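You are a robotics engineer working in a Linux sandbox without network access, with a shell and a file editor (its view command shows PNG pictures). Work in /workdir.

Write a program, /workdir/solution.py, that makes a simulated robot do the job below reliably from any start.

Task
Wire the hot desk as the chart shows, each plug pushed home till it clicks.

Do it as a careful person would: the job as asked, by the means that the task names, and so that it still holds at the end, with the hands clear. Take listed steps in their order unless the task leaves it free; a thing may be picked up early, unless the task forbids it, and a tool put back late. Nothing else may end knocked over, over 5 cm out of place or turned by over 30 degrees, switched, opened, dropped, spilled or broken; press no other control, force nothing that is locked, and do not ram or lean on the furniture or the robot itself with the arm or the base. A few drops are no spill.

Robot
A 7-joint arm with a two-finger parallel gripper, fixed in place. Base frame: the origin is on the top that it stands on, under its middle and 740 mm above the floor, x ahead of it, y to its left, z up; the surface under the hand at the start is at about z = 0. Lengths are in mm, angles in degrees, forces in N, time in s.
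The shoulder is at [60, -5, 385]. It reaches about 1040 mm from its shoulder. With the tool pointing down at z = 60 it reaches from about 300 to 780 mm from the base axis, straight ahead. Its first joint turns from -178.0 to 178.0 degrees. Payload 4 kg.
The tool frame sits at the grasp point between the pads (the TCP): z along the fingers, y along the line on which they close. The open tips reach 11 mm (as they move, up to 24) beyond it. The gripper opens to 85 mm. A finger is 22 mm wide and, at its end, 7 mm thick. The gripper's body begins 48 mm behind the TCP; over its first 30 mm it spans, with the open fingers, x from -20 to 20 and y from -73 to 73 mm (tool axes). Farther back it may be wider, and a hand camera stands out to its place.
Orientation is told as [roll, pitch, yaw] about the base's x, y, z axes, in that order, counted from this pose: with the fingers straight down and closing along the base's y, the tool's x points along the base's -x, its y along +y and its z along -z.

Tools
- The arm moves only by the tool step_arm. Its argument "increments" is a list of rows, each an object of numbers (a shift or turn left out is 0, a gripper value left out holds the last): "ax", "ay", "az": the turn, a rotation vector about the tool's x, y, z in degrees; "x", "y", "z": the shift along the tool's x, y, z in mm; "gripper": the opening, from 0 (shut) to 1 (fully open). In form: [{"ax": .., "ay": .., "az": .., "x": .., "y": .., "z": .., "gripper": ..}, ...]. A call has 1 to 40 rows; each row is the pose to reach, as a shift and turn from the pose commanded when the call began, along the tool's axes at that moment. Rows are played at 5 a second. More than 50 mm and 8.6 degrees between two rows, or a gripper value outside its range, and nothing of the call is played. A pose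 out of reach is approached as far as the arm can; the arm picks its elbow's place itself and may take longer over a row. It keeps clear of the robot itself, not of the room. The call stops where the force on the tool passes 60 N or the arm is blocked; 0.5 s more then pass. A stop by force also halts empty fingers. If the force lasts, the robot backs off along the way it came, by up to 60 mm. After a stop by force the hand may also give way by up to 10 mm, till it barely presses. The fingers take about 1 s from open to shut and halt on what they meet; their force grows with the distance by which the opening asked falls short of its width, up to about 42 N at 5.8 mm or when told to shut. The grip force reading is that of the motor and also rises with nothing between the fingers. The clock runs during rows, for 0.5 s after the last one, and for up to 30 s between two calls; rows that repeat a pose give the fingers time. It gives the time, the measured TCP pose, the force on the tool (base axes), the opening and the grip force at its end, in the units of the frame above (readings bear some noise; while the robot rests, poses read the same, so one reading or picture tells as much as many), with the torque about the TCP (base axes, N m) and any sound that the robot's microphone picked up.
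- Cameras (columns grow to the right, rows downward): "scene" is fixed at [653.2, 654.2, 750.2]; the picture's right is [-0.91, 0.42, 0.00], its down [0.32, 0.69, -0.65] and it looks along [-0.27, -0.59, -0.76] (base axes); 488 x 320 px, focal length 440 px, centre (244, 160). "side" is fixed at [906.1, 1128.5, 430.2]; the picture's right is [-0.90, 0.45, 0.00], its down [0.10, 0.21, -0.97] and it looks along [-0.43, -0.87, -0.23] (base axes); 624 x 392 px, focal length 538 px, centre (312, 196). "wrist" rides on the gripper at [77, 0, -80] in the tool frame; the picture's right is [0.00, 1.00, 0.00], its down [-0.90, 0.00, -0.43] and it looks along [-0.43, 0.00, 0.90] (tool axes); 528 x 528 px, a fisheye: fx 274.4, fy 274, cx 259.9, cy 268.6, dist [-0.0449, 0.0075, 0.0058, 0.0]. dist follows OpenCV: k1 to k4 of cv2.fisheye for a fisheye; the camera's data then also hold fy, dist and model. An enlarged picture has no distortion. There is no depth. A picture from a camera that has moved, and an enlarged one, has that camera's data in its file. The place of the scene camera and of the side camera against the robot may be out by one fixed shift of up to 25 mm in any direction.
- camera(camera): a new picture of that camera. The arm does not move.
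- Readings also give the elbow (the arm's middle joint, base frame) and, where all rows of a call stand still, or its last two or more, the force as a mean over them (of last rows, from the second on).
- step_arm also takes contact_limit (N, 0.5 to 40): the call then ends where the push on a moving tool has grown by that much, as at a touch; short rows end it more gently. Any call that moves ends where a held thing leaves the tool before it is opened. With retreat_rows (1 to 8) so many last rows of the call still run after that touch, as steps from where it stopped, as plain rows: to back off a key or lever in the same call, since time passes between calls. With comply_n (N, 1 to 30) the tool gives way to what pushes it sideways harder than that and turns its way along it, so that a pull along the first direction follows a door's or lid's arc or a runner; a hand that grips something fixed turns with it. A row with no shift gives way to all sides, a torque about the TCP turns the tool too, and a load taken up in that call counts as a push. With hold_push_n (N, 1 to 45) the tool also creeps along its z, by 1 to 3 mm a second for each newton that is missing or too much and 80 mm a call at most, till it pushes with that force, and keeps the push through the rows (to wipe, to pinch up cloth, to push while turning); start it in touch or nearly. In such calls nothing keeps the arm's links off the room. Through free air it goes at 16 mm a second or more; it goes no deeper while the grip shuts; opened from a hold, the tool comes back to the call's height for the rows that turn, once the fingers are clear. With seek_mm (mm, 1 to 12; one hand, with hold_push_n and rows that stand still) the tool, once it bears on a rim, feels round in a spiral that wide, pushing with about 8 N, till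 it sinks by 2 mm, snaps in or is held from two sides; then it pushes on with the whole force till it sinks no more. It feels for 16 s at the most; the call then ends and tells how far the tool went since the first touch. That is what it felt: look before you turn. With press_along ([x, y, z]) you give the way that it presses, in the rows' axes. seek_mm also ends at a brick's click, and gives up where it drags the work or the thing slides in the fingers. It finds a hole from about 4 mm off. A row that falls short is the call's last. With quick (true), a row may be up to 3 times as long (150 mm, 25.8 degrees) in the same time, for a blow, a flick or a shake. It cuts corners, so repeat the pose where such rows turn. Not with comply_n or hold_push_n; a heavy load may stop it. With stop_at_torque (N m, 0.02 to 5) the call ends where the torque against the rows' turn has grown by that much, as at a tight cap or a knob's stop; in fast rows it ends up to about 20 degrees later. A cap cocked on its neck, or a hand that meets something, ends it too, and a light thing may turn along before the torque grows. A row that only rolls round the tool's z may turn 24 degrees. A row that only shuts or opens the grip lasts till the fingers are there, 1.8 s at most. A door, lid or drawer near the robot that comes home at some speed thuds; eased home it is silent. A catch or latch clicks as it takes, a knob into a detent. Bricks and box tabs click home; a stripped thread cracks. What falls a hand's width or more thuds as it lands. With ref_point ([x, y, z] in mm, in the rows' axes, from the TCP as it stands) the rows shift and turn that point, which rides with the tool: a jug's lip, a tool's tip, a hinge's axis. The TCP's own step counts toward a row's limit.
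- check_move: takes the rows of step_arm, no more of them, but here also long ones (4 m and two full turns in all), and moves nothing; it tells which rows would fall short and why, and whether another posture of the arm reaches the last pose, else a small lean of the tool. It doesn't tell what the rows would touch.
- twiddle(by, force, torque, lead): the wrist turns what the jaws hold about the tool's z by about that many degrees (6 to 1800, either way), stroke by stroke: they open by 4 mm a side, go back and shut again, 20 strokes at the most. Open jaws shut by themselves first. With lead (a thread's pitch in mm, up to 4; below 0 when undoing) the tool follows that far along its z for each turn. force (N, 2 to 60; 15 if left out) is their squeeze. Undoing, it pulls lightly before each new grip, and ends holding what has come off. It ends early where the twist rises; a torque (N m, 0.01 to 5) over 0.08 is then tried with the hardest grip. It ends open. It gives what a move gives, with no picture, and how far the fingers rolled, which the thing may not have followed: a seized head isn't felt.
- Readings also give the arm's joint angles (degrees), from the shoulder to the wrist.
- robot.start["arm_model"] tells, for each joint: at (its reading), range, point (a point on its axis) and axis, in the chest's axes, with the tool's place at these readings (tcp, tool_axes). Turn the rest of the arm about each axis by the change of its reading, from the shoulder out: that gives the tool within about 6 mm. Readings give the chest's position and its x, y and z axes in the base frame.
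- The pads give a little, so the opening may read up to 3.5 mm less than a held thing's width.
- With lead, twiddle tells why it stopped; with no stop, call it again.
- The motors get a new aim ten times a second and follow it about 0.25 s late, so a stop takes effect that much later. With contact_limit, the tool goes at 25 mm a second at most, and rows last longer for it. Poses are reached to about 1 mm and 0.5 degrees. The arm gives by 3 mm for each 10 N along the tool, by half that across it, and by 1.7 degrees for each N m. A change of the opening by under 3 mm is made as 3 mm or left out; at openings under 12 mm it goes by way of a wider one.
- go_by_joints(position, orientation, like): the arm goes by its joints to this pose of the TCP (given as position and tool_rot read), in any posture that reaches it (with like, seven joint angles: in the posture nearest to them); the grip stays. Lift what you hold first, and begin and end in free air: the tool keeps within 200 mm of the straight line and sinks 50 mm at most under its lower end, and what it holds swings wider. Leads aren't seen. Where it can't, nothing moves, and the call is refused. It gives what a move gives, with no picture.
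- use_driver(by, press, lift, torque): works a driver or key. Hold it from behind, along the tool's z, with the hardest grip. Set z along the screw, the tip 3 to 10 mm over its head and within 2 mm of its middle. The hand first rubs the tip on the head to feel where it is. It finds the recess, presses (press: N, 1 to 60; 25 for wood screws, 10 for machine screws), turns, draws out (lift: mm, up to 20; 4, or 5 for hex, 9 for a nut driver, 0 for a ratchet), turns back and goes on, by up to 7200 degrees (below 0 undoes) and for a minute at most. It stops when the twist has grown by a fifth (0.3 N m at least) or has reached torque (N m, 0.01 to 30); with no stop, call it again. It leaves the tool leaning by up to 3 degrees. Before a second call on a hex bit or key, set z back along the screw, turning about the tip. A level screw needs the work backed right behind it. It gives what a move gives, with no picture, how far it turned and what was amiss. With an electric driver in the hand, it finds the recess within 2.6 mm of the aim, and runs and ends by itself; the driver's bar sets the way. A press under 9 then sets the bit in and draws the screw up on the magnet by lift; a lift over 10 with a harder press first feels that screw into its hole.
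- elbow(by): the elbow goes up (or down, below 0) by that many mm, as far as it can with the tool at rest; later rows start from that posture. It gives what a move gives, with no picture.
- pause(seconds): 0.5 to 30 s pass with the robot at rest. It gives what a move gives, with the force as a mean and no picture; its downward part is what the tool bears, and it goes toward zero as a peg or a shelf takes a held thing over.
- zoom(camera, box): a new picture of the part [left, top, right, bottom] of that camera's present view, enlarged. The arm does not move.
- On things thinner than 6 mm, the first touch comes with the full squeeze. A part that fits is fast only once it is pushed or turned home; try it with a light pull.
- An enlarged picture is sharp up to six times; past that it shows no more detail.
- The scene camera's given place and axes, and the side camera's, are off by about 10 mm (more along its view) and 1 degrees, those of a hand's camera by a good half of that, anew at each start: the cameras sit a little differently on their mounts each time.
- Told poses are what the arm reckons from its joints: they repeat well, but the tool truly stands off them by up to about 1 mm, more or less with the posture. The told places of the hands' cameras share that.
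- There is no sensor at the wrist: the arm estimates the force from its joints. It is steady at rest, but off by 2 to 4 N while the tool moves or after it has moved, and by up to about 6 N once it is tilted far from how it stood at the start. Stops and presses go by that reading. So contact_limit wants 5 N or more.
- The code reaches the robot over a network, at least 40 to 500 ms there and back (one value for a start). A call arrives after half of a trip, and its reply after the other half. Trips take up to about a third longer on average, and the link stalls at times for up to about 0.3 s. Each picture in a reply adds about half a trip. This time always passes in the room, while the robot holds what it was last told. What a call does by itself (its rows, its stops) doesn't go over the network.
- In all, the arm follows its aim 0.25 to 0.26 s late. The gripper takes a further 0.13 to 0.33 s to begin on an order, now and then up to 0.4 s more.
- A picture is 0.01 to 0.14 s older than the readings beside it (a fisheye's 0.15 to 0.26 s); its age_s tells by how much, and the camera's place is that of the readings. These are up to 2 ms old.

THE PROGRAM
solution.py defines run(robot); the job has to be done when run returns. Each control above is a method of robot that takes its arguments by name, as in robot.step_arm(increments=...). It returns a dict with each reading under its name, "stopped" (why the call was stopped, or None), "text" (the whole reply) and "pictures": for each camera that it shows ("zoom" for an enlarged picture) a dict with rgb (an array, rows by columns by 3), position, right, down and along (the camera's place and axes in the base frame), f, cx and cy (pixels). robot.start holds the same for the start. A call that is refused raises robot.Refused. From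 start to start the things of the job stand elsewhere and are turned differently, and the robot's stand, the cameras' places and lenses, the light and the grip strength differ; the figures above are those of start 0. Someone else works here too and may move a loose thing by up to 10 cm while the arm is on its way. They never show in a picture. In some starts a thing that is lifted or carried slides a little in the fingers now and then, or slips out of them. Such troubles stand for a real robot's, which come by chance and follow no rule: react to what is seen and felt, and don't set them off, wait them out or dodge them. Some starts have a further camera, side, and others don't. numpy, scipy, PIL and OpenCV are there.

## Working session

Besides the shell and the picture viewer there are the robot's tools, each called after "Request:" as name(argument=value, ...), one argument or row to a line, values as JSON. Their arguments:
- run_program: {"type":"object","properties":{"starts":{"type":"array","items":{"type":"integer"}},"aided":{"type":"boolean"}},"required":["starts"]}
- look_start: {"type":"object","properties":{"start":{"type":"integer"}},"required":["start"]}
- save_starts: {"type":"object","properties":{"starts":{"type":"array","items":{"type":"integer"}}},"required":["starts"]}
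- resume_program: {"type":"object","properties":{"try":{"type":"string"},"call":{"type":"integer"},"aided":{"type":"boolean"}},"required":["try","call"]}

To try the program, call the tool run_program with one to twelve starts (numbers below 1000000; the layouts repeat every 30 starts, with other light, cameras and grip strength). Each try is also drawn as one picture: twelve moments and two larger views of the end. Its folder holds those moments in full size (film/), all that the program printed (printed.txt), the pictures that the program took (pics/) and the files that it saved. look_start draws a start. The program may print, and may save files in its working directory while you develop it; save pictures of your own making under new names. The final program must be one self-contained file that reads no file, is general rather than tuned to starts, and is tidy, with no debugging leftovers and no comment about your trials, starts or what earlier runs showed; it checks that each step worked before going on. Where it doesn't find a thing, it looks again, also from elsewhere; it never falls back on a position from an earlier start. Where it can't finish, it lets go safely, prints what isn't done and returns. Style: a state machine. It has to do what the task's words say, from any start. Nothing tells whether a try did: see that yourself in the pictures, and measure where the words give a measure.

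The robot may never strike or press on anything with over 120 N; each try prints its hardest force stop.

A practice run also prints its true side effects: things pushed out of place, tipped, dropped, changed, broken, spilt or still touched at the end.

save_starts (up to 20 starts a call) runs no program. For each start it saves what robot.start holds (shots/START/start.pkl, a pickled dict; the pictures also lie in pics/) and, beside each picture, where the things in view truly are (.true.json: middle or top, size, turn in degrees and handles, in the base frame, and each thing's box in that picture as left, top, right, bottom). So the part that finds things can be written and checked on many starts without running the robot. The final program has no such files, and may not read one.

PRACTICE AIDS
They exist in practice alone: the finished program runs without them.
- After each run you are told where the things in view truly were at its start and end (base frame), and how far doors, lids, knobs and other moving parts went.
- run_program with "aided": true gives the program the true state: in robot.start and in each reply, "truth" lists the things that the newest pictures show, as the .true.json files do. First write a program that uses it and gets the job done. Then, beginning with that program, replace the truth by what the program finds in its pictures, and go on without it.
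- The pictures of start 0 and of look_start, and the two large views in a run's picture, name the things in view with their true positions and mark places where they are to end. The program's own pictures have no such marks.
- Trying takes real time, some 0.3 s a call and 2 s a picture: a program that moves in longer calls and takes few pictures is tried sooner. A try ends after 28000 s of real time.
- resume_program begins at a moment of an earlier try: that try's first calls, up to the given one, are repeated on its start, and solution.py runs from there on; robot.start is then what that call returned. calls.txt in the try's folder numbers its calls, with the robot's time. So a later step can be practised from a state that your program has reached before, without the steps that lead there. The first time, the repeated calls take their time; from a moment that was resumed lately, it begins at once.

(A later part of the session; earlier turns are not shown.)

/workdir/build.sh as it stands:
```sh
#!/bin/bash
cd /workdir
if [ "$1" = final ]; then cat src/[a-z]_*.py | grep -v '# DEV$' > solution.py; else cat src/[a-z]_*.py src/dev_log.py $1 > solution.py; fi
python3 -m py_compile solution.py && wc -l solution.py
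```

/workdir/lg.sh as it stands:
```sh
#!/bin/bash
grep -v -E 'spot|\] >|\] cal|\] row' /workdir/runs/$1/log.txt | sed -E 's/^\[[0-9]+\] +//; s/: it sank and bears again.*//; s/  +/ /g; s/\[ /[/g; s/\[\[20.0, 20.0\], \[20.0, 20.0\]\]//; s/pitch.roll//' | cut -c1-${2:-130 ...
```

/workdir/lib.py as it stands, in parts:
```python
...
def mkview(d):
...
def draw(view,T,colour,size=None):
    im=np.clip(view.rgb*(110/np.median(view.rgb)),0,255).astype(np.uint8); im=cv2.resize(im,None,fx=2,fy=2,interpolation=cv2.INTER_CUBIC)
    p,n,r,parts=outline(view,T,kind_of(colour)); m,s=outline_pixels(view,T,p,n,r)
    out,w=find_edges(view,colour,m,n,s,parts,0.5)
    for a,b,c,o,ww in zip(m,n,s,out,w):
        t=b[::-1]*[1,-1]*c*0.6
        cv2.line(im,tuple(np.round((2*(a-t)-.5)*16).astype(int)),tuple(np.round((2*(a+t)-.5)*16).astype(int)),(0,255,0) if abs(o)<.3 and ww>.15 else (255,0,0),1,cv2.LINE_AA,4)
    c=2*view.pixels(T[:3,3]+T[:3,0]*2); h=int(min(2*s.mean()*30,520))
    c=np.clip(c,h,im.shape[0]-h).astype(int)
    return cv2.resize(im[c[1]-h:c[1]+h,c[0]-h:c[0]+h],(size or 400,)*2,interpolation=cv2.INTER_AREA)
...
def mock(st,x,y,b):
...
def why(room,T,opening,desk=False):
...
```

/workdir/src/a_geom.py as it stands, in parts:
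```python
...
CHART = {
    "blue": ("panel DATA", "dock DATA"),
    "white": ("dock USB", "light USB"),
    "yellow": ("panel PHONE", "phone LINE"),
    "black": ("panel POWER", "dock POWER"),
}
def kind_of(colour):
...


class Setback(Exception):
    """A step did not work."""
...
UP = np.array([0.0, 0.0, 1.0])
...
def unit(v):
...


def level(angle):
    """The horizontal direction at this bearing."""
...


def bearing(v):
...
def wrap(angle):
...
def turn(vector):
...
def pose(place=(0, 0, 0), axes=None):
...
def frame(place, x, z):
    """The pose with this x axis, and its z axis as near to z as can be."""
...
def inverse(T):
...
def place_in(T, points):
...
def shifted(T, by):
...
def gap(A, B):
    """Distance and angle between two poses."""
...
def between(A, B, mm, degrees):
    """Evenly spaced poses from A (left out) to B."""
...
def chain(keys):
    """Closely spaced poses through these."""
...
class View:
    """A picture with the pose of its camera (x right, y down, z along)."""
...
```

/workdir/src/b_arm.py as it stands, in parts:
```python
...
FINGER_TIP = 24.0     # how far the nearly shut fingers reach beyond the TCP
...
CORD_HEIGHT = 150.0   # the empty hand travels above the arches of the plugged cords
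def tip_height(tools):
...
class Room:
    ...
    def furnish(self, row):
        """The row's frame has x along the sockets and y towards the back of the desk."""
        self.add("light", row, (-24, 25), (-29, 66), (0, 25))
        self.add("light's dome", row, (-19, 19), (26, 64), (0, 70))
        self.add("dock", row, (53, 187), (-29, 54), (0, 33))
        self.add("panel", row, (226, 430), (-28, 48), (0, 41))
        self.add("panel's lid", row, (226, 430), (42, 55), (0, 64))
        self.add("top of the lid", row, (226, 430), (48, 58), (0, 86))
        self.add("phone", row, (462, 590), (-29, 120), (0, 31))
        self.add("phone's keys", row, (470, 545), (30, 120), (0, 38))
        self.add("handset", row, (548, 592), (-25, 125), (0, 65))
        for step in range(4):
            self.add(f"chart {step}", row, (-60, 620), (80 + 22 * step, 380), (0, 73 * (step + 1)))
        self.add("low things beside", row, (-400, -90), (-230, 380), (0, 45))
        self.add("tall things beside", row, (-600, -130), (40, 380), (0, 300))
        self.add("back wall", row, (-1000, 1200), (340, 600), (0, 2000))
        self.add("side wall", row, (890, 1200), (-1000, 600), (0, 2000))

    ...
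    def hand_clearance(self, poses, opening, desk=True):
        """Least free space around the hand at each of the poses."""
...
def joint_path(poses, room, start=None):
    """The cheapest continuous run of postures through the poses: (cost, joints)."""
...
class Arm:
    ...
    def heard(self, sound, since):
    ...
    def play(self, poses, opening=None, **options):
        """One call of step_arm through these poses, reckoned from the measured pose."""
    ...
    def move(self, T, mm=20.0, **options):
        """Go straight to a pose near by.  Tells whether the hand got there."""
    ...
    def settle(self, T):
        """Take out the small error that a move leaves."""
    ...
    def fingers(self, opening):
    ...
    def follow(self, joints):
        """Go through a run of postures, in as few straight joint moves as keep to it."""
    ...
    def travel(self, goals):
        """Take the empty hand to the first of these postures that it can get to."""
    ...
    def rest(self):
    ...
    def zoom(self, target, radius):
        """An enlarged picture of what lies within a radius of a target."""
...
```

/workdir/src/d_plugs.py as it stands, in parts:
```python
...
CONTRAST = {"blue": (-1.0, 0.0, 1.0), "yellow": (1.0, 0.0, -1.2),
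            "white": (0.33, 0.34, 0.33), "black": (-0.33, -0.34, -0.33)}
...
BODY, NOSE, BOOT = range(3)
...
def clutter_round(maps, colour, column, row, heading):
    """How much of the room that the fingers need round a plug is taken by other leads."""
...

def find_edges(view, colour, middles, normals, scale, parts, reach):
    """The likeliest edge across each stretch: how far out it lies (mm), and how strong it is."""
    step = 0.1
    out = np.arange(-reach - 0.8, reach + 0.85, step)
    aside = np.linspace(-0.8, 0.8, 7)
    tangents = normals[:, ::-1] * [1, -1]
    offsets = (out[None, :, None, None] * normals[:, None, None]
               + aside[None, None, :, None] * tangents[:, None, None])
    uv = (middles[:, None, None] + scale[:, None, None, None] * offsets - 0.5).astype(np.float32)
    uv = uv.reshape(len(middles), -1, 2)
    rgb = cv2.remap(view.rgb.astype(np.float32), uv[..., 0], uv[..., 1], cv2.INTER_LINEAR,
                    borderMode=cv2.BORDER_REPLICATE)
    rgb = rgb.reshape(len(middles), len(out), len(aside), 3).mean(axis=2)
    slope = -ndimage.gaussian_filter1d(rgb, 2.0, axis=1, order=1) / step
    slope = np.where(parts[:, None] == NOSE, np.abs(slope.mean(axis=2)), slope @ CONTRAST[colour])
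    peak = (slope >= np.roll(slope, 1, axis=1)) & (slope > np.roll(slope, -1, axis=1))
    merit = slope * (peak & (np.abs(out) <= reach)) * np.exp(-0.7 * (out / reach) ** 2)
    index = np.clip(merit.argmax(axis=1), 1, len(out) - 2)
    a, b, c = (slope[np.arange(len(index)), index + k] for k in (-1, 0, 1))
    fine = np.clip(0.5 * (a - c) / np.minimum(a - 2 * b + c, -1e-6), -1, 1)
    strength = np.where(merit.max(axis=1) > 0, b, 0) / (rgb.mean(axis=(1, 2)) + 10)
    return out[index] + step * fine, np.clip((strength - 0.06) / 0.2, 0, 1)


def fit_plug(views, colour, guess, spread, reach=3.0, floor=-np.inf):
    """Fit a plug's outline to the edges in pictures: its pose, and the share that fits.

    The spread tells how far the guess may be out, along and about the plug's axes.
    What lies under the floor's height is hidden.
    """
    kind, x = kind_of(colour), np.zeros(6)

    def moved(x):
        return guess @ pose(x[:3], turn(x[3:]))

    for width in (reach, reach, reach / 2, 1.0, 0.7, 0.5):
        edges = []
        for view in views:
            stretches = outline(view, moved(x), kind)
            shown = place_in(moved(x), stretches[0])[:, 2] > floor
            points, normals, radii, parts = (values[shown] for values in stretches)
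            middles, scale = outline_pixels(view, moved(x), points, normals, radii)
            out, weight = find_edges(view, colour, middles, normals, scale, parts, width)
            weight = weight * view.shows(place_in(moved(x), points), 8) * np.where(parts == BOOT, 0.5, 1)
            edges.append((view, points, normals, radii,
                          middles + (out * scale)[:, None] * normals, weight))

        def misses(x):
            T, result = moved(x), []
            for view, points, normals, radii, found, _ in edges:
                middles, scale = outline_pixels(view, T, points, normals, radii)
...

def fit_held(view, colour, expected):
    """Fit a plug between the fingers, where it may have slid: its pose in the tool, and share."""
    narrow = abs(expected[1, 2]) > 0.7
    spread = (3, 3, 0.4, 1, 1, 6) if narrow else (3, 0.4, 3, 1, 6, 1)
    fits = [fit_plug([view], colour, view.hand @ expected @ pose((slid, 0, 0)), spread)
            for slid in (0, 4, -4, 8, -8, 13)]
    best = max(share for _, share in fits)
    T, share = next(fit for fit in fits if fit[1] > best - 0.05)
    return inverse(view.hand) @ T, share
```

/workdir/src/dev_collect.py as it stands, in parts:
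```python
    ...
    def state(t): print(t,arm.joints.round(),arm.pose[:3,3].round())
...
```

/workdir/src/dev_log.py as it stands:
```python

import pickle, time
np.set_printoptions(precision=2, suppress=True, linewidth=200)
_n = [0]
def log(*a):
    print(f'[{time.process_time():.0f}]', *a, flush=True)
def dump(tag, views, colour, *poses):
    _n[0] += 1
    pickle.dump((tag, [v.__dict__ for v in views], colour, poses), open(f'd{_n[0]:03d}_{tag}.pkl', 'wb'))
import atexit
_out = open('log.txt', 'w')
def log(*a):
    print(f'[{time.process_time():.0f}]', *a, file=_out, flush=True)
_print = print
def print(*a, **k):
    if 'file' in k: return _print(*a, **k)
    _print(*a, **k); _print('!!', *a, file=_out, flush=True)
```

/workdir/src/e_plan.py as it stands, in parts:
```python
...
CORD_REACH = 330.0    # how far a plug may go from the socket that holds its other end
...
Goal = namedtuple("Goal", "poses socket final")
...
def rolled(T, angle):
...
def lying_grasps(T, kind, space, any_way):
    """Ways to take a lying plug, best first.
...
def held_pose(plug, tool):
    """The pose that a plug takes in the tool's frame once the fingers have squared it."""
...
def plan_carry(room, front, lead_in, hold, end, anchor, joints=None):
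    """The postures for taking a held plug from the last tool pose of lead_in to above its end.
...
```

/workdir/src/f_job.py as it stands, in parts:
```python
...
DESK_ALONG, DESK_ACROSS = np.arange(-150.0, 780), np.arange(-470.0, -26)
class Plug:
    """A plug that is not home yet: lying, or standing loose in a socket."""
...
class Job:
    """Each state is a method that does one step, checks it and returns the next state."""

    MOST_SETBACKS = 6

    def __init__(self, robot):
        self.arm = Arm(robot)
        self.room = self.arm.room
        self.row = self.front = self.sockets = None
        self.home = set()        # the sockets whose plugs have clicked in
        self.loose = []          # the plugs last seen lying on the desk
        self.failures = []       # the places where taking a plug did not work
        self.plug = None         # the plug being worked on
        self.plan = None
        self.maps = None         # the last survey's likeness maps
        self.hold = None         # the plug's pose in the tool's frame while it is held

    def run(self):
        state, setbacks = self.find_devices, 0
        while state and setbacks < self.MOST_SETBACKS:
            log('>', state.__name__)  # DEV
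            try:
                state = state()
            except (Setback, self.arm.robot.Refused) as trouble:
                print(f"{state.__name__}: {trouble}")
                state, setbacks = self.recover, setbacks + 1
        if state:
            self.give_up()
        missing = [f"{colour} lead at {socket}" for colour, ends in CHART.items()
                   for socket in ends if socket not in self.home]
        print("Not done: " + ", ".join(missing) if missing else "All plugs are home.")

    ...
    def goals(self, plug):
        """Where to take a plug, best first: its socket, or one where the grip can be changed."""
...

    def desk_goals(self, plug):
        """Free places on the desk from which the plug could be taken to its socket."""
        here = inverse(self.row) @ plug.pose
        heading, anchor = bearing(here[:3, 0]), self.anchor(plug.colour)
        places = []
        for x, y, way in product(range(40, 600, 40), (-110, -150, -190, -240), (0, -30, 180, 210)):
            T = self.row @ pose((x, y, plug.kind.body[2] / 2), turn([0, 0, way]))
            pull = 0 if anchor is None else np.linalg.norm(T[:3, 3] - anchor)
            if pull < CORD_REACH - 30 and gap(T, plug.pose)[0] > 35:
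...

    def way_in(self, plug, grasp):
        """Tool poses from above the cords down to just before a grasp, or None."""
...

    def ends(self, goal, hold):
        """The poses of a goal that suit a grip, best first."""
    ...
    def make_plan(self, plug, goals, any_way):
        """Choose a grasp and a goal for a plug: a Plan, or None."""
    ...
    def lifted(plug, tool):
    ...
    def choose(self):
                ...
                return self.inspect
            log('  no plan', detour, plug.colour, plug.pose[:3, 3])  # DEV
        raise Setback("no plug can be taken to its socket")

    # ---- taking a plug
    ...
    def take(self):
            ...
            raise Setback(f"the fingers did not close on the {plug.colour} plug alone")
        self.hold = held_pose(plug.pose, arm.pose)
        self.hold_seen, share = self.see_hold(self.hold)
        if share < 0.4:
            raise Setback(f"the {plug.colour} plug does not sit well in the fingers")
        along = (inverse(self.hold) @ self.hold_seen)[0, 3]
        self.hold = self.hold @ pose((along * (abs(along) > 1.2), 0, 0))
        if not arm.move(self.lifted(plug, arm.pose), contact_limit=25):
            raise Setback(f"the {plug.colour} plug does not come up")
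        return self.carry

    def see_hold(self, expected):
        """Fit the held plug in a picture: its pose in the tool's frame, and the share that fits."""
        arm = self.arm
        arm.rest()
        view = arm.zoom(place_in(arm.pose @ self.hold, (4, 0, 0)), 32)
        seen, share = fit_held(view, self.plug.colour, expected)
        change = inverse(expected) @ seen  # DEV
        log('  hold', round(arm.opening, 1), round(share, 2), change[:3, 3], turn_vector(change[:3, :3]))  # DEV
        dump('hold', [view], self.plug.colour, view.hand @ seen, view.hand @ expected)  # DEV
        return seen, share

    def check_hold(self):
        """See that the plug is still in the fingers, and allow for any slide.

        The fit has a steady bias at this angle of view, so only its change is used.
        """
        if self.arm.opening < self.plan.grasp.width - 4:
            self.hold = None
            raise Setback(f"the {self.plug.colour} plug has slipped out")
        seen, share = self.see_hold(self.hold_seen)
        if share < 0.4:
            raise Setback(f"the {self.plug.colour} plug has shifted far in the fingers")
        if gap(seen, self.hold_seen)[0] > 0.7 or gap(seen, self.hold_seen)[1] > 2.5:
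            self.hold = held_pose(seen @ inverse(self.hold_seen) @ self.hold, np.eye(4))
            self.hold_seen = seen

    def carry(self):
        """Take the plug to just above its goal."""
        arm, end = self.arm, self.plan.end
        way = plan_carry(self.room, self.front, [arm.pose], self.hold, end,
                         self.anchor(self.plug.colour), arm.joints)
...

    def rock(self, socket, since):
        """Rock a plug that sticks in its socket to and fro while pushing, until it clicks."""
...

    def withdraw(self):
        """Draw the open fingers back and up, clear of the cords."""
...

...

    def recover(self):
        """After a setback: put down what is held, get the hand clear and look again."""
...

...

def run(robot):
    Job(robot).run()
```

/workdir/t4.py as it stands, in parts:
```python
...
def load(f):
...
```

```bash
cd /workdir && python3 - <<'E'
import re
p='src/d_plugs.py'; s=open(p).read()
s=s.replace('''def find_edges(view, colour, middles, normals, scale, parts, reach):
    """The likeliest edge across each stretch: how far out it lies (mm), and how strong it is."""''','''def find_edges(view, contrast, middles, normals, scale, parts, reach):
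    """The likeliest edge across each stretch: how far out it lies (mm), and how strong it is.

    With no contrast given, the plug may be lighter or darker than what is behind it.
    """''')
s=s.replace('''    slope = np.where(parts[:, None] == NOSE, np.abs(slope.mean(axis=2)), slope @ CONTRAST[colour])
''','''    either = np.abs(slope.mean(axis=2))
    slope = either if contrast is None else np.where(parts[:, None] == NOSE, either, slope @ contrast)
''')
s=s.replace('''def fit_plug(views, colour, guess, spread, reach=3.0, floor=-np.inf):''','''def fit_plug(views, colour, guess, spread, reach=3.0, floor=-np.inf):''')
s=s.replace('''    kind, x = kind_of(colour), np.zeros(6)

''','''    kind, x = kind_of(colour), np.zeros(6)
    off_desk = guess[2, 3] > 20
    contrast = None if off_desk and colour in ("white", "black") else CONTRAST[colour]

''')
s=s.replace("find_edges(view, colour, middles, normals, scale, parts, width)","find_edges(view, contrast, middles, normals, scale, parts, width)")
i=s.index('def fit_held')
s=s[:i]+'''def fit_held(view, colour, hold):
    """How far a held plug has slid along its axis, and the share of its outline that fits."""
    expected = view.hand @ hold
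    fits = [fit_plug([view], colour, expected @ pose((slid, 0, 0)), (3, 0.4, 0.4, 1, 1, 1), 2.0)
            for slid in (0, 3, -3, 6, -6, 9, -9)]
    best = max(share for _, share in fits)
    T, share = next(fit for fit in fits if fit[1] > best - 0.08)
    return (inverse(expected) @ T)[0, 3], share

'''
open(p,'w').write(s)
p='lib.py'; s=open(p).read()
s=s.replace("find_edges(view,colour,m","find_edges(view,None if T[2,3]>20 and colour in ('white','black') else CONTRAST[colour],m")
open(p,'w').write(s)
E
cat > t6.py <<'E'
from lib import *
for run in sys.argv[1:]:
  prev=None
  for f in sorted(glob.glob(f'runs/{run}/d*.pkl')):
    tag,vs,c,poses=pickle.load(open(f,'rb'))
    if tag=='hold':
        v=mkview(vs[0])
        if prev!='hold': hold=inverse(v.hand)@poses[1]
        t=time.time(); print(f[-13:-9],c,np.round(fit_held(v,c,hold),2),round(v.hand[2,3]),round(time.time()-t,1))
    prev=tag
E
python3 t6.py 016_start0 016_start21
```

```text
d003 black [-0.32  0.79] 24 0.2
d004 black [-0.14  0.84] 84 0.3
d007 yellow [1.15 0.65] 24 0.3
d008 yellow [1.15 0.64] 39 0.3
d011 yellow [0.22 0.68] 28 0.3
d012 yellow [0.4  0.62] 96 0.3
d015 yellow [-0.27  0.73] 77 0.2
d016 yellow [-0.45  0.82] 86 0.2
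d019 yellow [0.43 0.64] 25 0.2
d020 yellow [0.75 0.65] 96 0.3
d023 white [0.15 0.62] 24 0.3
d024 white [0.4  0.62] 75 0.3
d027 blue [0.08 0.6 ] 27 0.3
d028 blue [0.23 0.54] 95 0.3
d031 blue [0.17 0.6 ] 24 0.3
d032 blue [0.37 0.69] 87 0.3
d035 white [0.23 0.71] 29 0.3
d036 white [0.38 0.73] 83 0.3
d037 white [-0.31  0.54] 71 0.3
d038 white [-0.09  0.46] 60 0.3
d039 white [5.22 0.56] 65 0.2
d003 yellow [0.03 0.7 ] 28 0.3
d004 yellow [1.08 0.67] 97 0.3
d007 yellow [-0.4   0.66] 75 0.2
d008 yellow [0.52 0.76] 86 0.2
d011 black [0.29 0.78] 29 0.2
d012 black [0.82 0.7 ] 92 0.2
d015 black [-0.33  0.71] 27 0.2
d016 black [-0.08  0.76] 88 0.3
d019 white [0.14 0.71] 27 0.3
d020 white [0.02 0.75] 76 0.2
d021 white [2.23 0.6 ] 68 0.3
d022 white [-6.32  0.68] 56 0.3
d023 white [-4.84  0.62] 53 0.3
```

```bash
cd /workdir && python3 - <<'E'
p='src/f_job.py'; s=open(p).read()
i=s.index("        self.hold = held_pose(plug.pose, arm.pose)\n"); j=s.index("    def rock(self")
s=s[:i]+'''        self.hold = held_pose(plug.pose, arm.pose)
        if not arm.move(self.lifted(plug, arm.pose), contact_limit=25):
            raise Setback(f"the {plug.colour} plug does not come up")
        self.check_hold()
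        return self.carry

    def holding(self):
        return self.hold is not None and self.arm.opening > self.plan.grasp.width - 4

    def check_hold(self):
        """See that the plug is still in the fingers, and allow for any slide."""
        arm, colour = self.arm, self.plug.colour
        arm.rest()
        if not self.holding():
            raise Setback(f"the {colour} plug has slipped out")
        view = arm.zoom(place_in(arm.pose @ self.hold, (4, 0, 0)), 32)
        slid, share = fit_held(view, colour, self.hold)
        log('  hold', round(arm.opening, 1), round(share, 2), round(slid, 1), true_hold(arm.pose @ self.hold, colour))  # DEV
        dump('hold', [view], colour, view.hand @ self.hold @ pose((slid, 0, 0)), view.hand @ self.hold)  # DEV
        if share < 0.3 or abs(slid) > 7:
            raise Setback(f"the {colour} plug has shifted far in the fingers")
        if abs(slid) > 1.2:
            self.hold = self.hold @ pose((slid, 0, 0))

    def carry(self):
        """Take the plug to above its goal."""
        arm = self.arm
        way = plan_carry(self.room, self.front, [arm.pose], self.hold, self.plan.end,
                         self.anchor(self.plug.colour), arm.joints)
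        if way is None:
            raise Setback("no free way for the plug")
        arm.follow(way[2])
        return self.insert if self.plan.goal.socket else self.lay_down

    def lay_down(self):
        """Lower the held plug until it rests, to take it anew."""
        self.arm.move(shifted(self.plan.end, -2 * UP) @ inverse(self.hold), contact_limit=8)
        self.plug = None
        return self.release

    # ---- plugging in

    def depth(self):
        """How deep the held plug's tip is in its socket, by the arm's readings."""
        kind = self.plug.kind
        tip = place_in(self.arm.pose @ self.hold, (kind.body[0] / 2 + kind.nose[0], 0, 0))
        return self.sockets[self.plan.goal.socket][2] - tip[2]

    def press(self, T, force, **options):
        down = -self.arm.pose[2, :3]
        self.arm.play([T] * 8, hold_push_n=force, press_along=down.tolist(), **options)

    def insert(self):
        """Feel for the socket with a light push, until the plug's nose is in it."""
        arm, plug, (_, socket, final) = self.arm, self.plug, self.plan.goal
        for aside in (0, 4, -4):
            start = self.plan.end @ pose((0, 0, aside))
            if not arm.move(shifted(start, 12 * UP) @ inverse(self.hold), contact_limit=15):
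                raise Setback(f"something is in the way above {socket}")
            self.check_hold()
            arm.move(start @ inverse(self.hold), contact_limit=8)
            self.press(arm.pose, 6, seek_mm=5)
            log('  seek', socket, round(self.depth(), 1), (inverse(self.plan.end) @ arm.pose @ self.hold)[1:3, 3], str(arm.stopped)[17:170])  # DEV
            if self.depth() > 3:
                self.plug = Plug(plug.colour, arm.pose @ self.hold, socket)
                return self.push_home if final else self.release
            arm.move(shifted(arm.pose, 8 * UP), contact_limit=30)
        raise Setback(f"the {plug.colour} plug does not find {socket}")

    def push_home(self):
        """Push the plug until it clicks; if it sticks, rock it to and fro."""
        arm, socket = self.arm, self.plan.goal.socket
        since = len(arm.sounds)
        for angle in (0, 0, 3, -3, -3, -3, 3, 3, 3, 3, 3, -3, -3, -3, -3, -3, -3, 3, 3, 3):
            pivot = pose(self.sockets[socket] - 3 * UP, arm.pose[:3, :3])
            self.press(pivot @ pose(axes=turn([0, angle, 0])) @ inverse(pivot) @ arm.pose, 23)
            log('  push', angle, round(self.depth(), 1), arm.sounds[since:], arm.force)  # DEV
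            if arm.heard("snap", since):
                self.home[socket] = arm.pose @ self.hold
                self.plug = None
                return self.release
            if not self.holding():
                break
        raise Setback(f"the {self.plug.colour} plug does not click into {socket}")

'''+s[s.index("    def withdraw(self"):]
s=s.replace("self.home = set()        # the sockets whose plugs have clicked in","self.home = {}           # the poses of the plugs that have clicked in, by socket")
i=s.index("    def desk_goals"); j=s.index("    def way_in")
s=s[:i]+'''    def desk_places(self, plug, ways):
        """Free places on the desk for a plug, heading one of these ways; the nearest first."""
        heading = bearing((inverse(self.row) @ plug.pose)[:3, 0])
        anchor = self.anchor(plug.colour)
        places = []
        for x, y, way in product(range(40, 600, 40), (-110, -150, -190, -240), ways):
            T = self.row @ pose((x, y, plug.kind.body[2] / 2), turn([0, 0, way]))
            pull = 0 if anchor is None else np.linalg.norm(T[:3, 3] - anchor)
            if pull < CORD_REACH - 30 and gap(T, plug.pose)[0] > 35:
                clutter = clutter_round(self.maps, plug.colour, x - DESK_ALONG[0],
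                                        y - DESK_ACROSS[0], way)
                places.append((gap(T, plug.pose)[0] / 100 + abs(wrap(way - heading)) / 60
                               + 20 * clutter, T))
        return [Goal([rolled(T, roll) for roll in (0, 90, 180, 270)], None, False)
                for _, T in sorted(places, key=lambda place: place[0])]

    def desk_goals(self, plug):
        """A few places on the desk from which the plug could be taken to its socket."""
        found = 0
        for goal in self.desk_places(plug, (0, -30, 180, 210))[:40]:
            laid = Plug(plug.colour, goal.poses[0])
            if found < 3 and self.make_plan(laid, self.goals(laid), False):
                found += 1
                yield goal

'''+s[j:]
i=s.index("    def recover"); j=s.index("def run(robot)")
s=s[:i]+'''    def put_back(self):
        """Find a place on the desk for the held plug."""
        arm = self.arm
        arm.move(shifted(arm.pose, max(0, 90 - tip_height(arm.pose)) * UP), contact_limit=25)
        held = Plug(self.plug.colour, arm.pose @ self.hold)
        for goal in [*self.desk_goals(held), *self.desk_places(held, range(0, 360, 45))[:80]]:
            end, = self.ends(goal, self.hold)
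            if plan_carry(self.room, self.front, [arm.pose], self.hold, end,
                          self.anchor(held.colour), arm.joints):
                self.plan = self.plan._replace(goal=goal, end=end)
                return self.carry
        self.plug = None
        return self.release

    def recover(self):
        """After a setback: put down what is held, get the hand clear and look again."""
        arm = self.arm
        if self.holding() and self.plan.goal.socket:
            return self.put_back
        self.hold = None
        arm.fingers(30)
        if tip_height(arm.pose) < CORD_HEIGHT - 20:
            self.withdraw()
        return self.survey if self.sockets else self.find_devices

    def give_up(self):
        pass


'''+s[j:]
open(p,'w').write(s)
open('src/dev_log.py','w').write('''

import pickle, time
np.set_printoptions(precision=2, suppress=True, linewidth=200)
_n = [0]
def dump(tag, views, colour, *poses):
    _n[0] += 1
    pickle.dump((tag, [v.__dict__ for v in views], colour, poses), open(f'd{_n[0]:03d}_{tag}.pkl', 'wb'))
_out = open('log.txt', 'w')
_calls = [0]
def log(*a):
    print(f'[{time.process_time():.0f} c{_calls[0]}]', *a, file=_out, flush=True)
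_print = print
def print(*a, **k):
    if 'file' in k: return _print(*a, **k)
    _print(*a, **k); _print(f'!! c{_calls[0]}', *a, file=_out, flush=True)
_truth = [[]]
class Spy:
    def __init__(s, robot): s._r = robot; s.start = robot.start; s.Refused = robot.Refused
    def __getattr__(s, name):
        def call(**k):
            _calls[0] += 1
            r = getattr(s._r, name)(**k)
            if name == 'zoom': _truth[0] = r.get('truth') or []
            if r.get('heard') and 'snap' not in str(r['heard']): log('   heard', r['heard'], name)
            if r.get('stopped') and name != 'step_arm': log('   stopped', name, r['stopped'])
            return r
        return call
def true_hold(T, colour):
    k = kind_of(colour); c = place_in(T, ((k.nose[0] - 10) / 2, 0, 0))
    ts = [t for t in _truth[0] if t['name'] == colour + ' plug']
    if not ts: return ''
    t = min(ts, key=lambda t: np.linalg.norm(c - t['centre']))
    return f"TRUE {((np.array(t['centre']) - c) @ T[:3, :3]).round(1)} tilt {t['tilt']} exp {np.degrees(np.arccos(-T[2, 0])):.0f}"
_run = run
def run(robot):
    job = Job(Spy(robot))
    job.run()
''')
E
sed -i 's/\^\\\[\[0-9\]+\\\] +\/\//^\\[[0-9]+ (c[0-9]+)\\] +\/\\1 \//' lg.sh; cat lg.sh; grep -n "spot black" runs/016_start0/log.txt | head -3; grep -n "spot yellow" runs/016_start21/log.txt | head -5;  ./build.sh
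```

```text
#!/bin/bash
grep -v -E 'spot|\] >|\] cal|\] row' /workdir/runs/$1/log.txt | sed -E 's/^\[[0-9]+ (c[0-9]+)\] +/\1 /; s/: it sank and bears again.*//; s/  +/ /g; s/\[ /[/g; s/\[\[20.0, 20.0\], \[20.0, 20.0\]\]//; s/pitch.roll//' | cut -c1-${2:-130}
10:[3]   spot black 1.0 [462. -58.] 8 0.07
12:[3]   spot black 0.98 [ 64. -94.] -172 0.0
37:[6]   spot black 0.92 [374. -50.] -8 0.0
10:[3]   spot yellow 0.99 [ 578. -100.] 0 0.04
13:[3]   spot yellow 0.98 [178. -80.] 172 0.14
48:[8]   spot yellow 0.93 [ 614. -208.] -120 0.01
68:[10]   spot yellow 0.92 [ 614. -210.] -120 0.02
91:[13]   spot yellow 0.94 [ 614. -208.] -120 0.01
1621 solution.py
```

```bash
cd /workdir && cat > t7.py <<'E'
from lib import *
j=mock(0,706.9,233.2,225); j.home={'dock POWER':0}
j.maps={c:np.zeros((len(DESK_ACROSS),len(DESK_ALONG)),np.float32) for c in CHART}
p=Plug('black',j.row@pose((374,-50,6),turn([0,0,-8])))
n=0
for g in lying_grasps(p.pose,p.kind,p.space,True):
    w=j.way_in(p,g); n+=1
    if n<40 or w: print(n,(j.row[:3,:3].T@g.tool[:3,2]),round(g.opening),why(j.room,g.tool,g.opening),bool(w))
E
python3 t7.py | head -70
```

```text
1 [ 0.81 -0.11 -0.57] 26 (np.float64(-17.6), 'panel', [-13.0, -35.0, -17.0, 0.0]) False
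2 [ 0.86 -0.12 -0.5 ] 26 (np.float64(-19.7), 'panel', [-13.0, -43.0, -19.0, 0.0]) False
3 [ 0.74 -0.1  -0.67] 26 (np.float64(-13.6), 'panel', [-13.0, -35.0, -17.0, 0.0]) False
4 [ 0.66 -0.09 -0.74] 26 (np.float64(-10.4), 'panel', [-13.0, -35.0, -17.0, 0.0]) False
5 [ 0.76 -0.31 -0.57] 32 (np.float64(-18.3), 'panel', [-11.0, -30.0, -13.0, 0.0]) False
6 [ 0.81  0.09 -0.57] 32 (np.float64(-16.5), 'panel', [-13.0, -46.0, -19.0, 0.0]) False
7 [ 0.83  0.02 -0.56] 29 (np.float64(-7.0), 'panel', [-54.0, -22.0, -78.0, 0.0]) False
8 [ 0.79 -0.25 -0.56] 29 (np.float64(-20.3), 'panel', [-13.0, -47.0, -25.0, 0.0]) False
9 [ 0.81 -0.18 -0.56] 35 (np.float64(-11.6), 'panel', [-54.0, 0.0, -78.0, 0.0]) False
10 [ 0.71 -0.44 -0.56] 35 (np.float64(-20.3), 'panel', [-13.0, -51.0, -25.0, 0.0]) False
11 [ 0.83 -0.05 -0.56] 35 (np.float64(-20.3), 'panel', [-13.0, -51.0, -25.0, 0.0]) False
12 [ 0.8   0.22 -0.56] 35 (np.float64(-7.0), 'panel', [-7.0, -32.0, 16.0, 0.0]) False
13 [ 0.84  0.12 -0.52] 31 (np.float64(-4.2), 'panel', [-7.0, -29.0, 16.0, 0.0]) False
14 [ 0.78 -0.35 -0.52] 31 (np.float64(-20.0), 'panel', [-14.0, -56.0, -45.0, 0.0]) False
15 [ 0.7  -0.1  -0.71] 26 (np.float64(-11.9), 'panel', [-13.0, -35.0, -17.0, 0.0]) False
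16 [ 0.66 -0.26 -0.71] 32 (np.float64(-13.3), 'panel', [-11.0, -30.0, -13.0, 0.0]) False
17 [ 0.7   0.07 -0.71] 32 (np.float64(-11.9), 'panel', [-13.0, -38.0, -17.0, 0.0]) False
18 [ 0.72  0.07 -0.69] 29 (np.float64(-5.5), 'panel', [-7.0, -28.0, 16.0, 0.0]) False
19 [ 0.68 -0.27 -0.69] 29 (np.float64(-17.5), 'panel', [-13.0, -44.0, -19.0, 0.0]) False
20 [ 0.72 -0.11 -0.69] 35 (np.float64(-8.7), 'panel', [-7.0, -32.0, 16.0, 0.0]) False
21 [ 0.59 -0.42 -0.69] 35 (np.float64(-17.5), 'panel', [-13.0, -48.0, -19.0, 0.0]) False
22 [ 0.72 -0.1  -0.69] 35 (np.float64(-17.5), 'panel', [-13.0, -48.0, -19.0, 0.0]) False
23 [ 0.69  0.24 -0.69] 35 (np.float64(-6.7), 'panel', [-7.0, -32.0, 16.0, 0.0]) False
24 [ 0.74  0.19 -0.65] 31 (np.float64(-4.2), 'panel', [-7.0, -29.0, 16.0, 0.0]) False
25 [ 0.66 -0.38 -0.65] 31 (np.float64(-20.5), 'panel', [-13.0, -48.0, -25.0, 0.0]) False
26 [ 0.5  -0.07 -0.87] 26 (np.float64(-7.5), 'panel', [-11.0, -27.0, -13.0, 0.0]) False
27 [ 0.46 -0.19 -0.87] 32 (np.float64(-12.2), 'panel', [-7.0, -30.0, 2.0, 0.0]) False
28 [ 0.5   0.05 -0.87] 32 (np.float64(-8.2), 'panel', [7.0, -30.0, 16.0, 0.0]) False
29 [ 0.52  0.14 -0.84] 29 (np.float64(-5.6), 'panel', [-7.0, -28.0, 16.0, 0.0]) False
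30 [ 0.47 -0.28 -0.84] 29 (np.float64(-11.6), 'panel', [-7.0, -28.0, 2.0, 0.0]) False
31 [ 0.54  0.01 -0.84] 35 (np.float64(-9.0), 'panel', [-7.0, -32.0, 16.0, 0.0]) False
32 [ 0.39 -0.38 -0.84] 35 (np.float64(-16.4), 'panel', [-7.0, -32.0, 2.0, 0.0]) False
33 [ 0.52 -0.16 -0.84] 35 (np.float64(-13.7), 'panel', [7.0, -32.0, 2.0, 0.0]) False
34 [ 0.48  0.26 -0.84] 35 (np.float64(-6.4), 'panel', [-7.0, -32.0, 16.0, 0.0]) False
35 [ 0.54  0.28 -0.79] 31 (np.float64(-4.2), 'panel', [-7.0, -29.0, 16.0, 0.0]) False
36 [ 0.45 -0.42 -0.79] 31 (np.float64(-16.6), 'panel', [-13.0, -45.0, -19.0, 0.0]) False
37 [ 0.17 -0.02 -0.98] 26 (np.float64(-6.3), 'panel', [-7.0, -27.0, 2.0, 0.0]) False
38 [ 0.16 -0.07 -0.98] 32 (np.float64(-10.3), 'panel', [-7.0, -30.0, 2.0, 0.0]) False
39 [ 0.17  0.02 -0.98] 32 (np.float64(-8.5), 'panel', [7.0, -30.0, 16.0, 0.0]) False
```

```bash
cd /workdir && cat > t8.py <<'E'
from lib import *
rows=pickle.load(open('rows.pkl','rb'))
print(type(rows), rows[0])
for st in range(30):
    T={}
    for f in glob.glob(f'shots/{st}/pics/*.true.json'):
        for t in json.load(open(f))['things']: T[tuple(t['centre'])]=t
    r=rows[st]; row=r if np.shape(r)==(4,4) else frame((r[0],r[1],0),level(r[2]),UP)
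    out=[]
    for t in T.values():
        if 'lead' in t['name'] or 'chart' in t['name']: continue
        c=place_in(inverse(row),t['centre'])
        if 'plug' in t['name']:
            if c[0]<-40 or c[0]>640: out.append(f"*{t['name'][:3]}({c[0]:.0f},{c[1]:.0f})")
        else: out.append(f"{t['name'][:9]}({c[0]:.0f},{c[1]:.0f}|{max(t['size'][:2]):.0f}x{t['size'][2]:.0f})")
    print(st,' '.join(out))
E
python3 t8.py
```

```text
<class 'dict'> (np.float32(2.1588733), np.float64(706.8528137423857), np.float64(234.8528137423857), np.float64(225.0))
0 thumb nut(-187,756|26x13) corner br(-200,685|46x22)
1 *yel(876,-265) *bla(740,-256) axle plat(108,25|188x7) plate res(123,67|160x10) thumb nut(116,-69|26x13) axle plat(138,109|188x7)
2 *yel(678,201) *bla(751,153)
3 *yel(683,547)
4 thumb nut(95,-92|26x13) corner br(43,-144|46x22) axle plat(128,-4|188x7)
5 *blu(681,-364) *whi(650,-262) *yel(848,-312)
6 *blu(-183,492) *whi(-358,505) *yel(-202,667) *bla(-343,652)
7 *blu(772,-324) *yel(799,-258) *bla(705,-196) axle plat(101,20|188x7) thumb nut(119,-72|26x13) axle plat(122,108|188x7) plate res(111,64|160x10)
8 *blu(-549,141) *blu(-471,538) *whi(-710,146) *whi(-580,524) *yel(-684,316) *yel(-537,693) *bla(-751,260) *bla(-620,639) corner br(-732,-9|46x22) thumb nut(-800,18|26x13) axle plat(-894,11|188x7)
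9 *whi(644,114) *yel(722,32) *bla(751,89)
10 *blu(-230,618) *whi(-360,693) *yel(-162,792) *bla(-316,769)
11 *blu(-119,742)
12 *blu(-548,141) *blu(-387,513) *whi(-618,75) *whi(-507,461) *yel(-622,245) *yel(-480,625) *bla(-647,269) *bla(-517,647)
13 *blu(-485,665) *blu(-83,716) *whi(-416,712) *yel(-281,728) *bla(-337,760)
14 *blu(697,-443) *whi(683,-309) *yel(730,-278) *bla(780,-245)
15 *blu(812,-191) *whi(644,-68) *yel(862,-85) *bla(825,-43) axle plat(90,156|188x7) plate res(91,111|160x10) axle plat(92,66|188x7) thumb nut(133,-19|26x13)
16 *blu(-178,462) *whi(-278,612) *yel(-70,599) *bla(-279,687)
17 *bla(701,-495)
18 *yel(723,296)
19 corner br(29,-154|46x22) thumb nut(83,-105|26x13) axle plat(117,-17|188x7) corner br(-25,-96|46x22)
20 *blu(688,-508) *whi(649,-356) *yel(850,-390) *bla(688,-250)
21 *yel(738,-452) *bla(672,-369)
22 *yel(778,188) *bla(661,328)
23 *blu(-622,528) *blu(-359,822) *whi(-593,486) *whi(-296,755) *yel(-539,589) *yel(-268,881) *bla(-589,612) *bla(-261,827)
24 *yel(766,-458) *bla(689,-440)
25 *yel(711,-380) *bla(710,-306)
26 *yel(735,228)
27 *blu(-333,645) *whi(-342,559) *yel(-175,581) *bla(-244,707) corner br(-449,509|46x22) thumb nut(-470,578|26x13) corner br(-526,486|46x22)
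28 *yel(822,-377) *bla(700,-423) axle plat(143,81|188x7) axle plat(104,1|188x7) plate res(123,41|160x10) thumb nut(102,-93|26x13)
29 
```

```bash
cd /workdir && sed -i 's/row=r if np.shape(r)==(4,4) else frame((r\[0\],r\[1\],0),level(r\[2\]),UP)/row=frame((r[1],r[2],0),level(r[3]),UP)/; s/^print(type.*//' t8.py && python3 t8.py | grep -E '\('
```

```text
0 *yel(652,-55) thumb nut(-149,-119|26x13) corner br(-149,-192|46x22)
1 axle plat(-196,-26|188x7) plate res(-195,18|160x10) thumb nut(-157,-112|26x13) axle plat(-194,63|188x7)
4 *yel(640,-178) thumb nut(-128,-139|26x13) corner br(-129,-212|46x22) axle plat(-167,-54|188x7)
5 *yel(646,-169)
7 axle plat(-211,-24|188x7) thumb nut(-171,-109|26x13) axle plat(-211,66|188x7) plate res(-211,21|160x10)
8 corner br(-163,-188|46x22) thumb nut(-164,-115|26x13) axle plat(-207,-31|188x7)
11 *blu(-80,-127)
13 *blu(-56,-110)
15 *whi(-42,-130) axle plat(-190,83|188x7) plate res(-191,38|160x10) axle plat(-191,-7|188x7) thumb nut(-152,-93|26x13)
19 corner br(-143,-214|46x22) thumb nut(-142,-141|26x13) axle plat(-181,-55|188x7) corner br(-223,-213|46x22)
20 *yel(652,-126)
24 *whi(-46,-133)
25 *blu(-55,-134)
26 *blu(-85,-176) *whi(-89,-132)
27 corner br(-144,-183|46x22) thumb nut(-144,-110|26x13) corner br(-224,-183|46x22)
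28 axle plat(-209,54|188x7) axle plat(-209,-36|188x7) plate res(-209,9|160x10) thumb nut(-169,-121|26x13)
```

```bash
cd /workdir && python3 - <<'E'
p='src/dev_log.py'; s=open(p).read()
s=s[:s.index("_run = run")]+'''def snapshot(job, state):
    log('>', state.__name__)
    if state.__name__ in ('survey', 'verify') and job.sockets:
        keep = {k: v for k, v in job.__dict__.items() if k not in ('arm', 'room', 'maps', 'views', 'loose', 'plug', 'plan')}
        arm = {k: v for k, v in job.arm.__dict__.items() if k not in ('robot', 'room', 'wide')}
        pickle.dump((state.__name__, keep, arm, job.arm.wide.__dict__), open(f's{_calls[0]}.pkl', 'wb'))
RESUME = None
def run(robot):
    if not RESUME:
        return Job(Spy(robot)).run()
    name, keep, a, wide = pickle.load(open(RESUME, 'rb'))
    _calls[0] = int(RESUME.split('/s')[-1][:-4])
    spy = Spy(robot)
    w = View.__new__(View); w.__dict__.update(wide)
    class Stub: start = {'pictures': {'wrist': dict(rgb=w.rgb, right=[1, 0, 0], down=[0, 1, 0], along=[0, 0, 1], position=[0, 0, 0], f=1, cx=0, cy=0)}, 'position': [0, 0, 0], 'tool_rot': [0, 0, 0], 'joint angles': [0] * 7, 'gripper_width': 0, 'force': [0, 0, 0], 'stopped': None}
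    job = Job(Stub); job.__dict__.update(keep); job.arm.__dict__.update(a); job.arm.wide = w; job.arm.robot = spy
    job.room.furnish(job.row)
    job.find_devices = getattr(job, name)
    job.run()
'''
open(p,'w').write(s)
p='src/f_job.py'; s=open(p).read()
s=s.replace("log('>', state.__name__)  # DEV","snapshot(self, state)  # DEV")
s=s.replace("MOST_SETBACKS = 6","MOST_SETBACKS = 8")
s=s.replace('''            log('  no plan', detour, plug.colour, plug.pose[:3, 3])  # DEV
        raise Setback("no plug can be taken to its socket")
''','''            log('  no plan', detour, plug.colour, place_in(inverse(self.row), plug.pose[:3, 3])[:2].round(), round(wrap(bearing(plug.pose[:3, 0]) - bearing(self.row[:3, 0]))))  # DEV
            if detour:
                return self.drag
        raise Setback("no plug can be taken to its socket")

    def drag(self):
        """Press the shut fingers on a plug that they cannot get round, and draw it into the open."""
        arm, plug = self.arm, self.plug
        self.failures.append(plug.pose[:3, 3])
        here = plug.pose[:3, 3] * (1, 1, 0)
        anchor = self.anchor(plug.colour)
        middle = 300 if anchor is None else place_in(inverse(self.row), anchor)[0]
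        along, across, _ = place_in(inverse(self.row), here)
        pull = 70 * (self.front if across > -90 else unit(place_in(self.row, (middle, -150, 0)) - here))
        for out, lean, heading in product((0, 4, 8), (0, 12, 25), (0, 180, 30, -30, 90, -90)):
            down = turn(lean * self.row[:3, 0]) @ -UP
            tip = frame(here + out * self.front + 11 * UP, level(bearing(self.front) + heading), down)
            tool = frame(tip[:3, 3], np.cross(tip[:3, 1], down), down) @ pose((0, 0, -FINGER_TIP))
            poses = chain([shifted(tool, CORD_HEIGHT * UP), shifted(tool, 20 * UP)])
            stroke = chain([tool, shifted(tool, pull)])
            path = joint_path(poses + stroke, self.room)[1]
            if path is not None and self.room.hand_clearance(poses + stroke, 0.0).min() > 2:
                break
        else:
            raise Setback(f"the {plug.colour} plug is out of the fingers' reach")
        log('  drag', out, lean, heading)  # DEV
        arm.fingers(0)
        arm.travel(path[:1])
        arm.follow(path[:len(poses)])
        arm.settle(poses[-1])
        arm.move(shifted(tool, -4 * UP), contact_limit=5)
        log('  touch', tip_height(arm.pose), arm.force)  # DEV
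        arm.play(between(arm.pose, shifted(arm.pose, pull), 4, 1), hold_push_n=6,
                 press_along=(-arm.pose[2, :3]).tolist())
        log('  dragged', tip_height(arm.pose), arm.force, arm.stopped)  # DEV
        arm.move(shifted(arm.pose, 40 * UP), contact_limit=15)
        return self.survey
''')
open(p,'w').write(s)
p='src/b_arm.py'; s=open(p).read()
s=s.replace('(-400, -90), (-230, 380), (0, 45))','(-400, -108), (-240, 380), (0, 25))')
open(p,'w').write(s)
E
cat > res.sh <<'E'
#!/bin/bash
# res.sh RUN CALL
cd /workdir; echo "RESUME = '/workdir/runs/$1/s$2.pkl'" > /tmp/res.py; ./build.sh /tmp/res.py
E
chmod +x res.sh; ./build.sh; python3 -c "
import numpy as np
from scipy.spatial.transform import Rotation as R
print(R.from_rotvec([12,0,0],degrees=True).apply([0,0,-1]))"
```

```text
1671 solution.py
[ 0.          0.20791169 -0.9781476 ]
```

Request:
run_program(
  starts=[0,21,3],
  aided=true,
)

```text
start 0: the program ran to its end; ended at 1452 s after 680 calls; force stops 0; side effects: none; picture: runs/017_start0/film.png
truly, at the start (base frame, mm): blue lead middle [346.0, 177.0, 4.0]; blue plug middle [464.0, 339.0, 7.0], turned -42.0 degrees; blue plug middle [229.0, 15.0, 7.0], turned 138.0 degrees; white lead middle [369.0, 186.0, 2.0]; white plug middle [540.0, 286.0, 5.0], turned -54.0 degrees; white plug middle [202.0, 82.0, 5.0], turned 132.0 degrees; yellow lead middle [311.0, -13.0, 3.0]; yellow plug middle [416.0, 160.0, 7.0], turned -31.0 degrees; yellow plug middle [207.0, -187.0, 7.0], turned 149.0 degrees; black lead middle [469.0, 100.0, 3.0]; black plug middle [598.0, 254.0, 6.0], turned -40.0 degrees; black plug middle [340.0, -54.0, 6.0], turned 140.0 degrees; wiring chart middle [678.0, -80.0, 140.0], turned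 -137.0 degrees; thumb nut middle [728.0, 424.0, 7.0], turned 45.0 degrees; corner brush middle [677.0, 476.0, 11.0], turned 45.0 degrees
truly, at the end (base frame, mm): blue lead middle [581.0, 68.0, 144.0]; blue plug middle [622.0, 149.0, 44.0], turned 45.0 degrees; blue plug middle [495.0, 21.0, 52.0], turned 46.0 degrees; white lead middle [676.0, 146.0, 129.0]; white plug middle [707.0, 234.0, 38.0], turned 46.0 degrees; white plug middle [591.0, 117.0, 46.0], turned 44.0 degrees; yellow lead middle [437.0, -103.0, 130.0]; yellow plug middle [460.0, -14.0, 52.0], turned 45.0 degrees; yellow plug middle [351.0, -122.0, 42.0], turned 45.0 degrees; black lead middle [618.0, 88.0, 135.0]; black plug middle [654.0, 180.0, 45.0], turned 46.0 degrees; black plug middle [529.0, 57.0, 54.0], turned 43.0 degrees; wiring chart middle [678.0, -80.0, 140.0], turned -137.0 degrees; thumb nut middle [728.0, 424.0, 7.0], turned 45.0 degrees; corner brush middle [677.0, 476.0, 11.0], turned 45.0 degrees
take: the fingers did not close on the black plug alone
take: the fingers did not close on the black plug alone
push_home: the black plug does not click into panel POWER
All plugs are home.

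start 21: the program ran to its end; ended at 1573 s after 711 calls; force stops 0; side effects: none; picture: runs/017_start21/film.png
truly, at the start (base frame, mm): blue lead middle [567.0, 210.0, 3.0]; blue plug middle [366.0, 188.0, 7.0], turned 96.0 degrees; blue plug middle [768.0, 232.0, 7.0], turned -84.0 degrees; white lead middle [434.0, 268.0, 3.0]; white plug middle [242.0, 324.0, 5.0], turned 74.0 degrees; white plug middle [626.0, 212.0, 6.0], turned -107.0 degrees; yellow lead middle [663.0, 290.0, 3.0]; yellow plug middle [461.0, 304.0, 8.0], turned 85.0 degrees; yellow plug middle [866.0, 286.0, 7.0], turned -90.0 degrees; black lead middle [566.0, 295.0, 3.0]; black plug middle [368.0, 267.0, 7.0], turned 102.0 degrees; black plug middle [765.0, 318.0, 6.0], turned -83.0 degrees
truly, at the end (base frame, mm): blue lead middle [490.0, 417.0, 141.0]; blue plug middle [405.0, 385.0, 44.0], turned -179.0 degrees; blue plug middle [585.0, 385.0, 52.0], turned 180.0 degrees; white lead middle [374.0, 432.0, 120.0]; white plug middle [285.0, 385.0, 38.0], turned 179.0 degrees; white plug middle [450.0, 385.0, 46.0], turned -179.0 degrees; yellow lead middle [871.0, 287.0, 50.0]; yellow plug middle [895.0, 117.0, 8.0], turned -43.0 degrees; yellow plug middle [787.0, 384.0, 42.0], turned 180.0 degrees; black lead middle [422.0, 389.0, 88.0]; black plug middle [360.0, 385.0, 45.0], turned 92.0 degrees; black plug middle [535.0, 385.0, 53.0], turned -178.0 degrees; wiring chart middle [460.0, 568.0, 140.0], turned 0.0 degrees
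drag: the yellow plug is out of the fingers' reach
push_home: the black plug does not click into dock POWER
push_home: the black plug does not click into dock POWER
push_home: the black plug does not click into dock POWER
drag: the yellow plug is out of the fingers' reach
drag: the yellow plug is out of the fingers' reach
drag: the yellow plug is out of the fingers' reach
drag: the yellow plug is out of the fingers' reach
Not done: yellow lead at panel PHONE

start 3: the program ran to its end; ended at 1076 s after 527 calls; force stops 0; side effects: none; picture: runs/017_start3/film.png
truly, at the start (base frame, mm): blue lead middle [341.0, 127.0, 3.0]; blue plug middle [478.0, 277.0, 7.0], turned -42.0 degrees; blue plug middle [205.0, -23.0, 7.0], turned 138.0 degrees; white lead middle [308.0, 178.0, 2.0]; white plug middle [442.0, 328.0, 5.0], turned -42.0 degrees; white plug middle [175.0, 28.0, 5.0], turned 138.0 degrees; yellow lead middle [361.0, 30.0, 3.0]; yellow plug middle [477.0, 196.0, 7.0], turned -35.0 degrees; yellow plug middle [244.0, -136.0, 7.0], turned 145.0 degrees; black lead middle [447.0, 84.0, 4.0]; black plug middle [605.0, 207.0, 6.0], turned -49.0 degrees; black plug middle [275.0, -21.0, 6.0], turned 116.0 degrees
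truly, at the end (base frame, mm): blue lead middle [604.0, 56.0, 117.0]; blue plug middle [622.0, 149.0, 44.0], turned 46.0 degrees; blue plug middle [495.0, 21.0, 52.0], turned 45.0 degrees; white lead middle [675.0, 140.0, 62.0]; white plug middle [707.0, 234.0, 38.0], turned -135.0 degrees; white plug middle [590.0, 116.0, 46.0], turned 44.0 degrees; yellow lead middle [447.0, -62.0, 85.0]; yellow plug middle [352.0, -122.0, 42.0], turned 44.0 degrees; yellow plug middle [460.0, -14.0, 52.0], turned -134.0 degrees; black lead middle [562.0, 87.0, 96.0]; black plug middle [654.0, 181.0, 46.0], turned 136.0 degrees; black plug middle [530.0, 57.0, 54.0], turned 50.0 degrees; thumb nut middle [728.0, 424.0, 7.0], turned 45.0 degrees; corner brush middle [677.0, 476.0, 11.0], turned 45.0 degrees; axle plate middle [817.0, 392.0, 14.0], turned -45.0 degrees; plate rest middle [849.0, 361.0, 5.0], turned -135.0 degrees
inspect: the white plug does not show clearly
All plugs are home.
```

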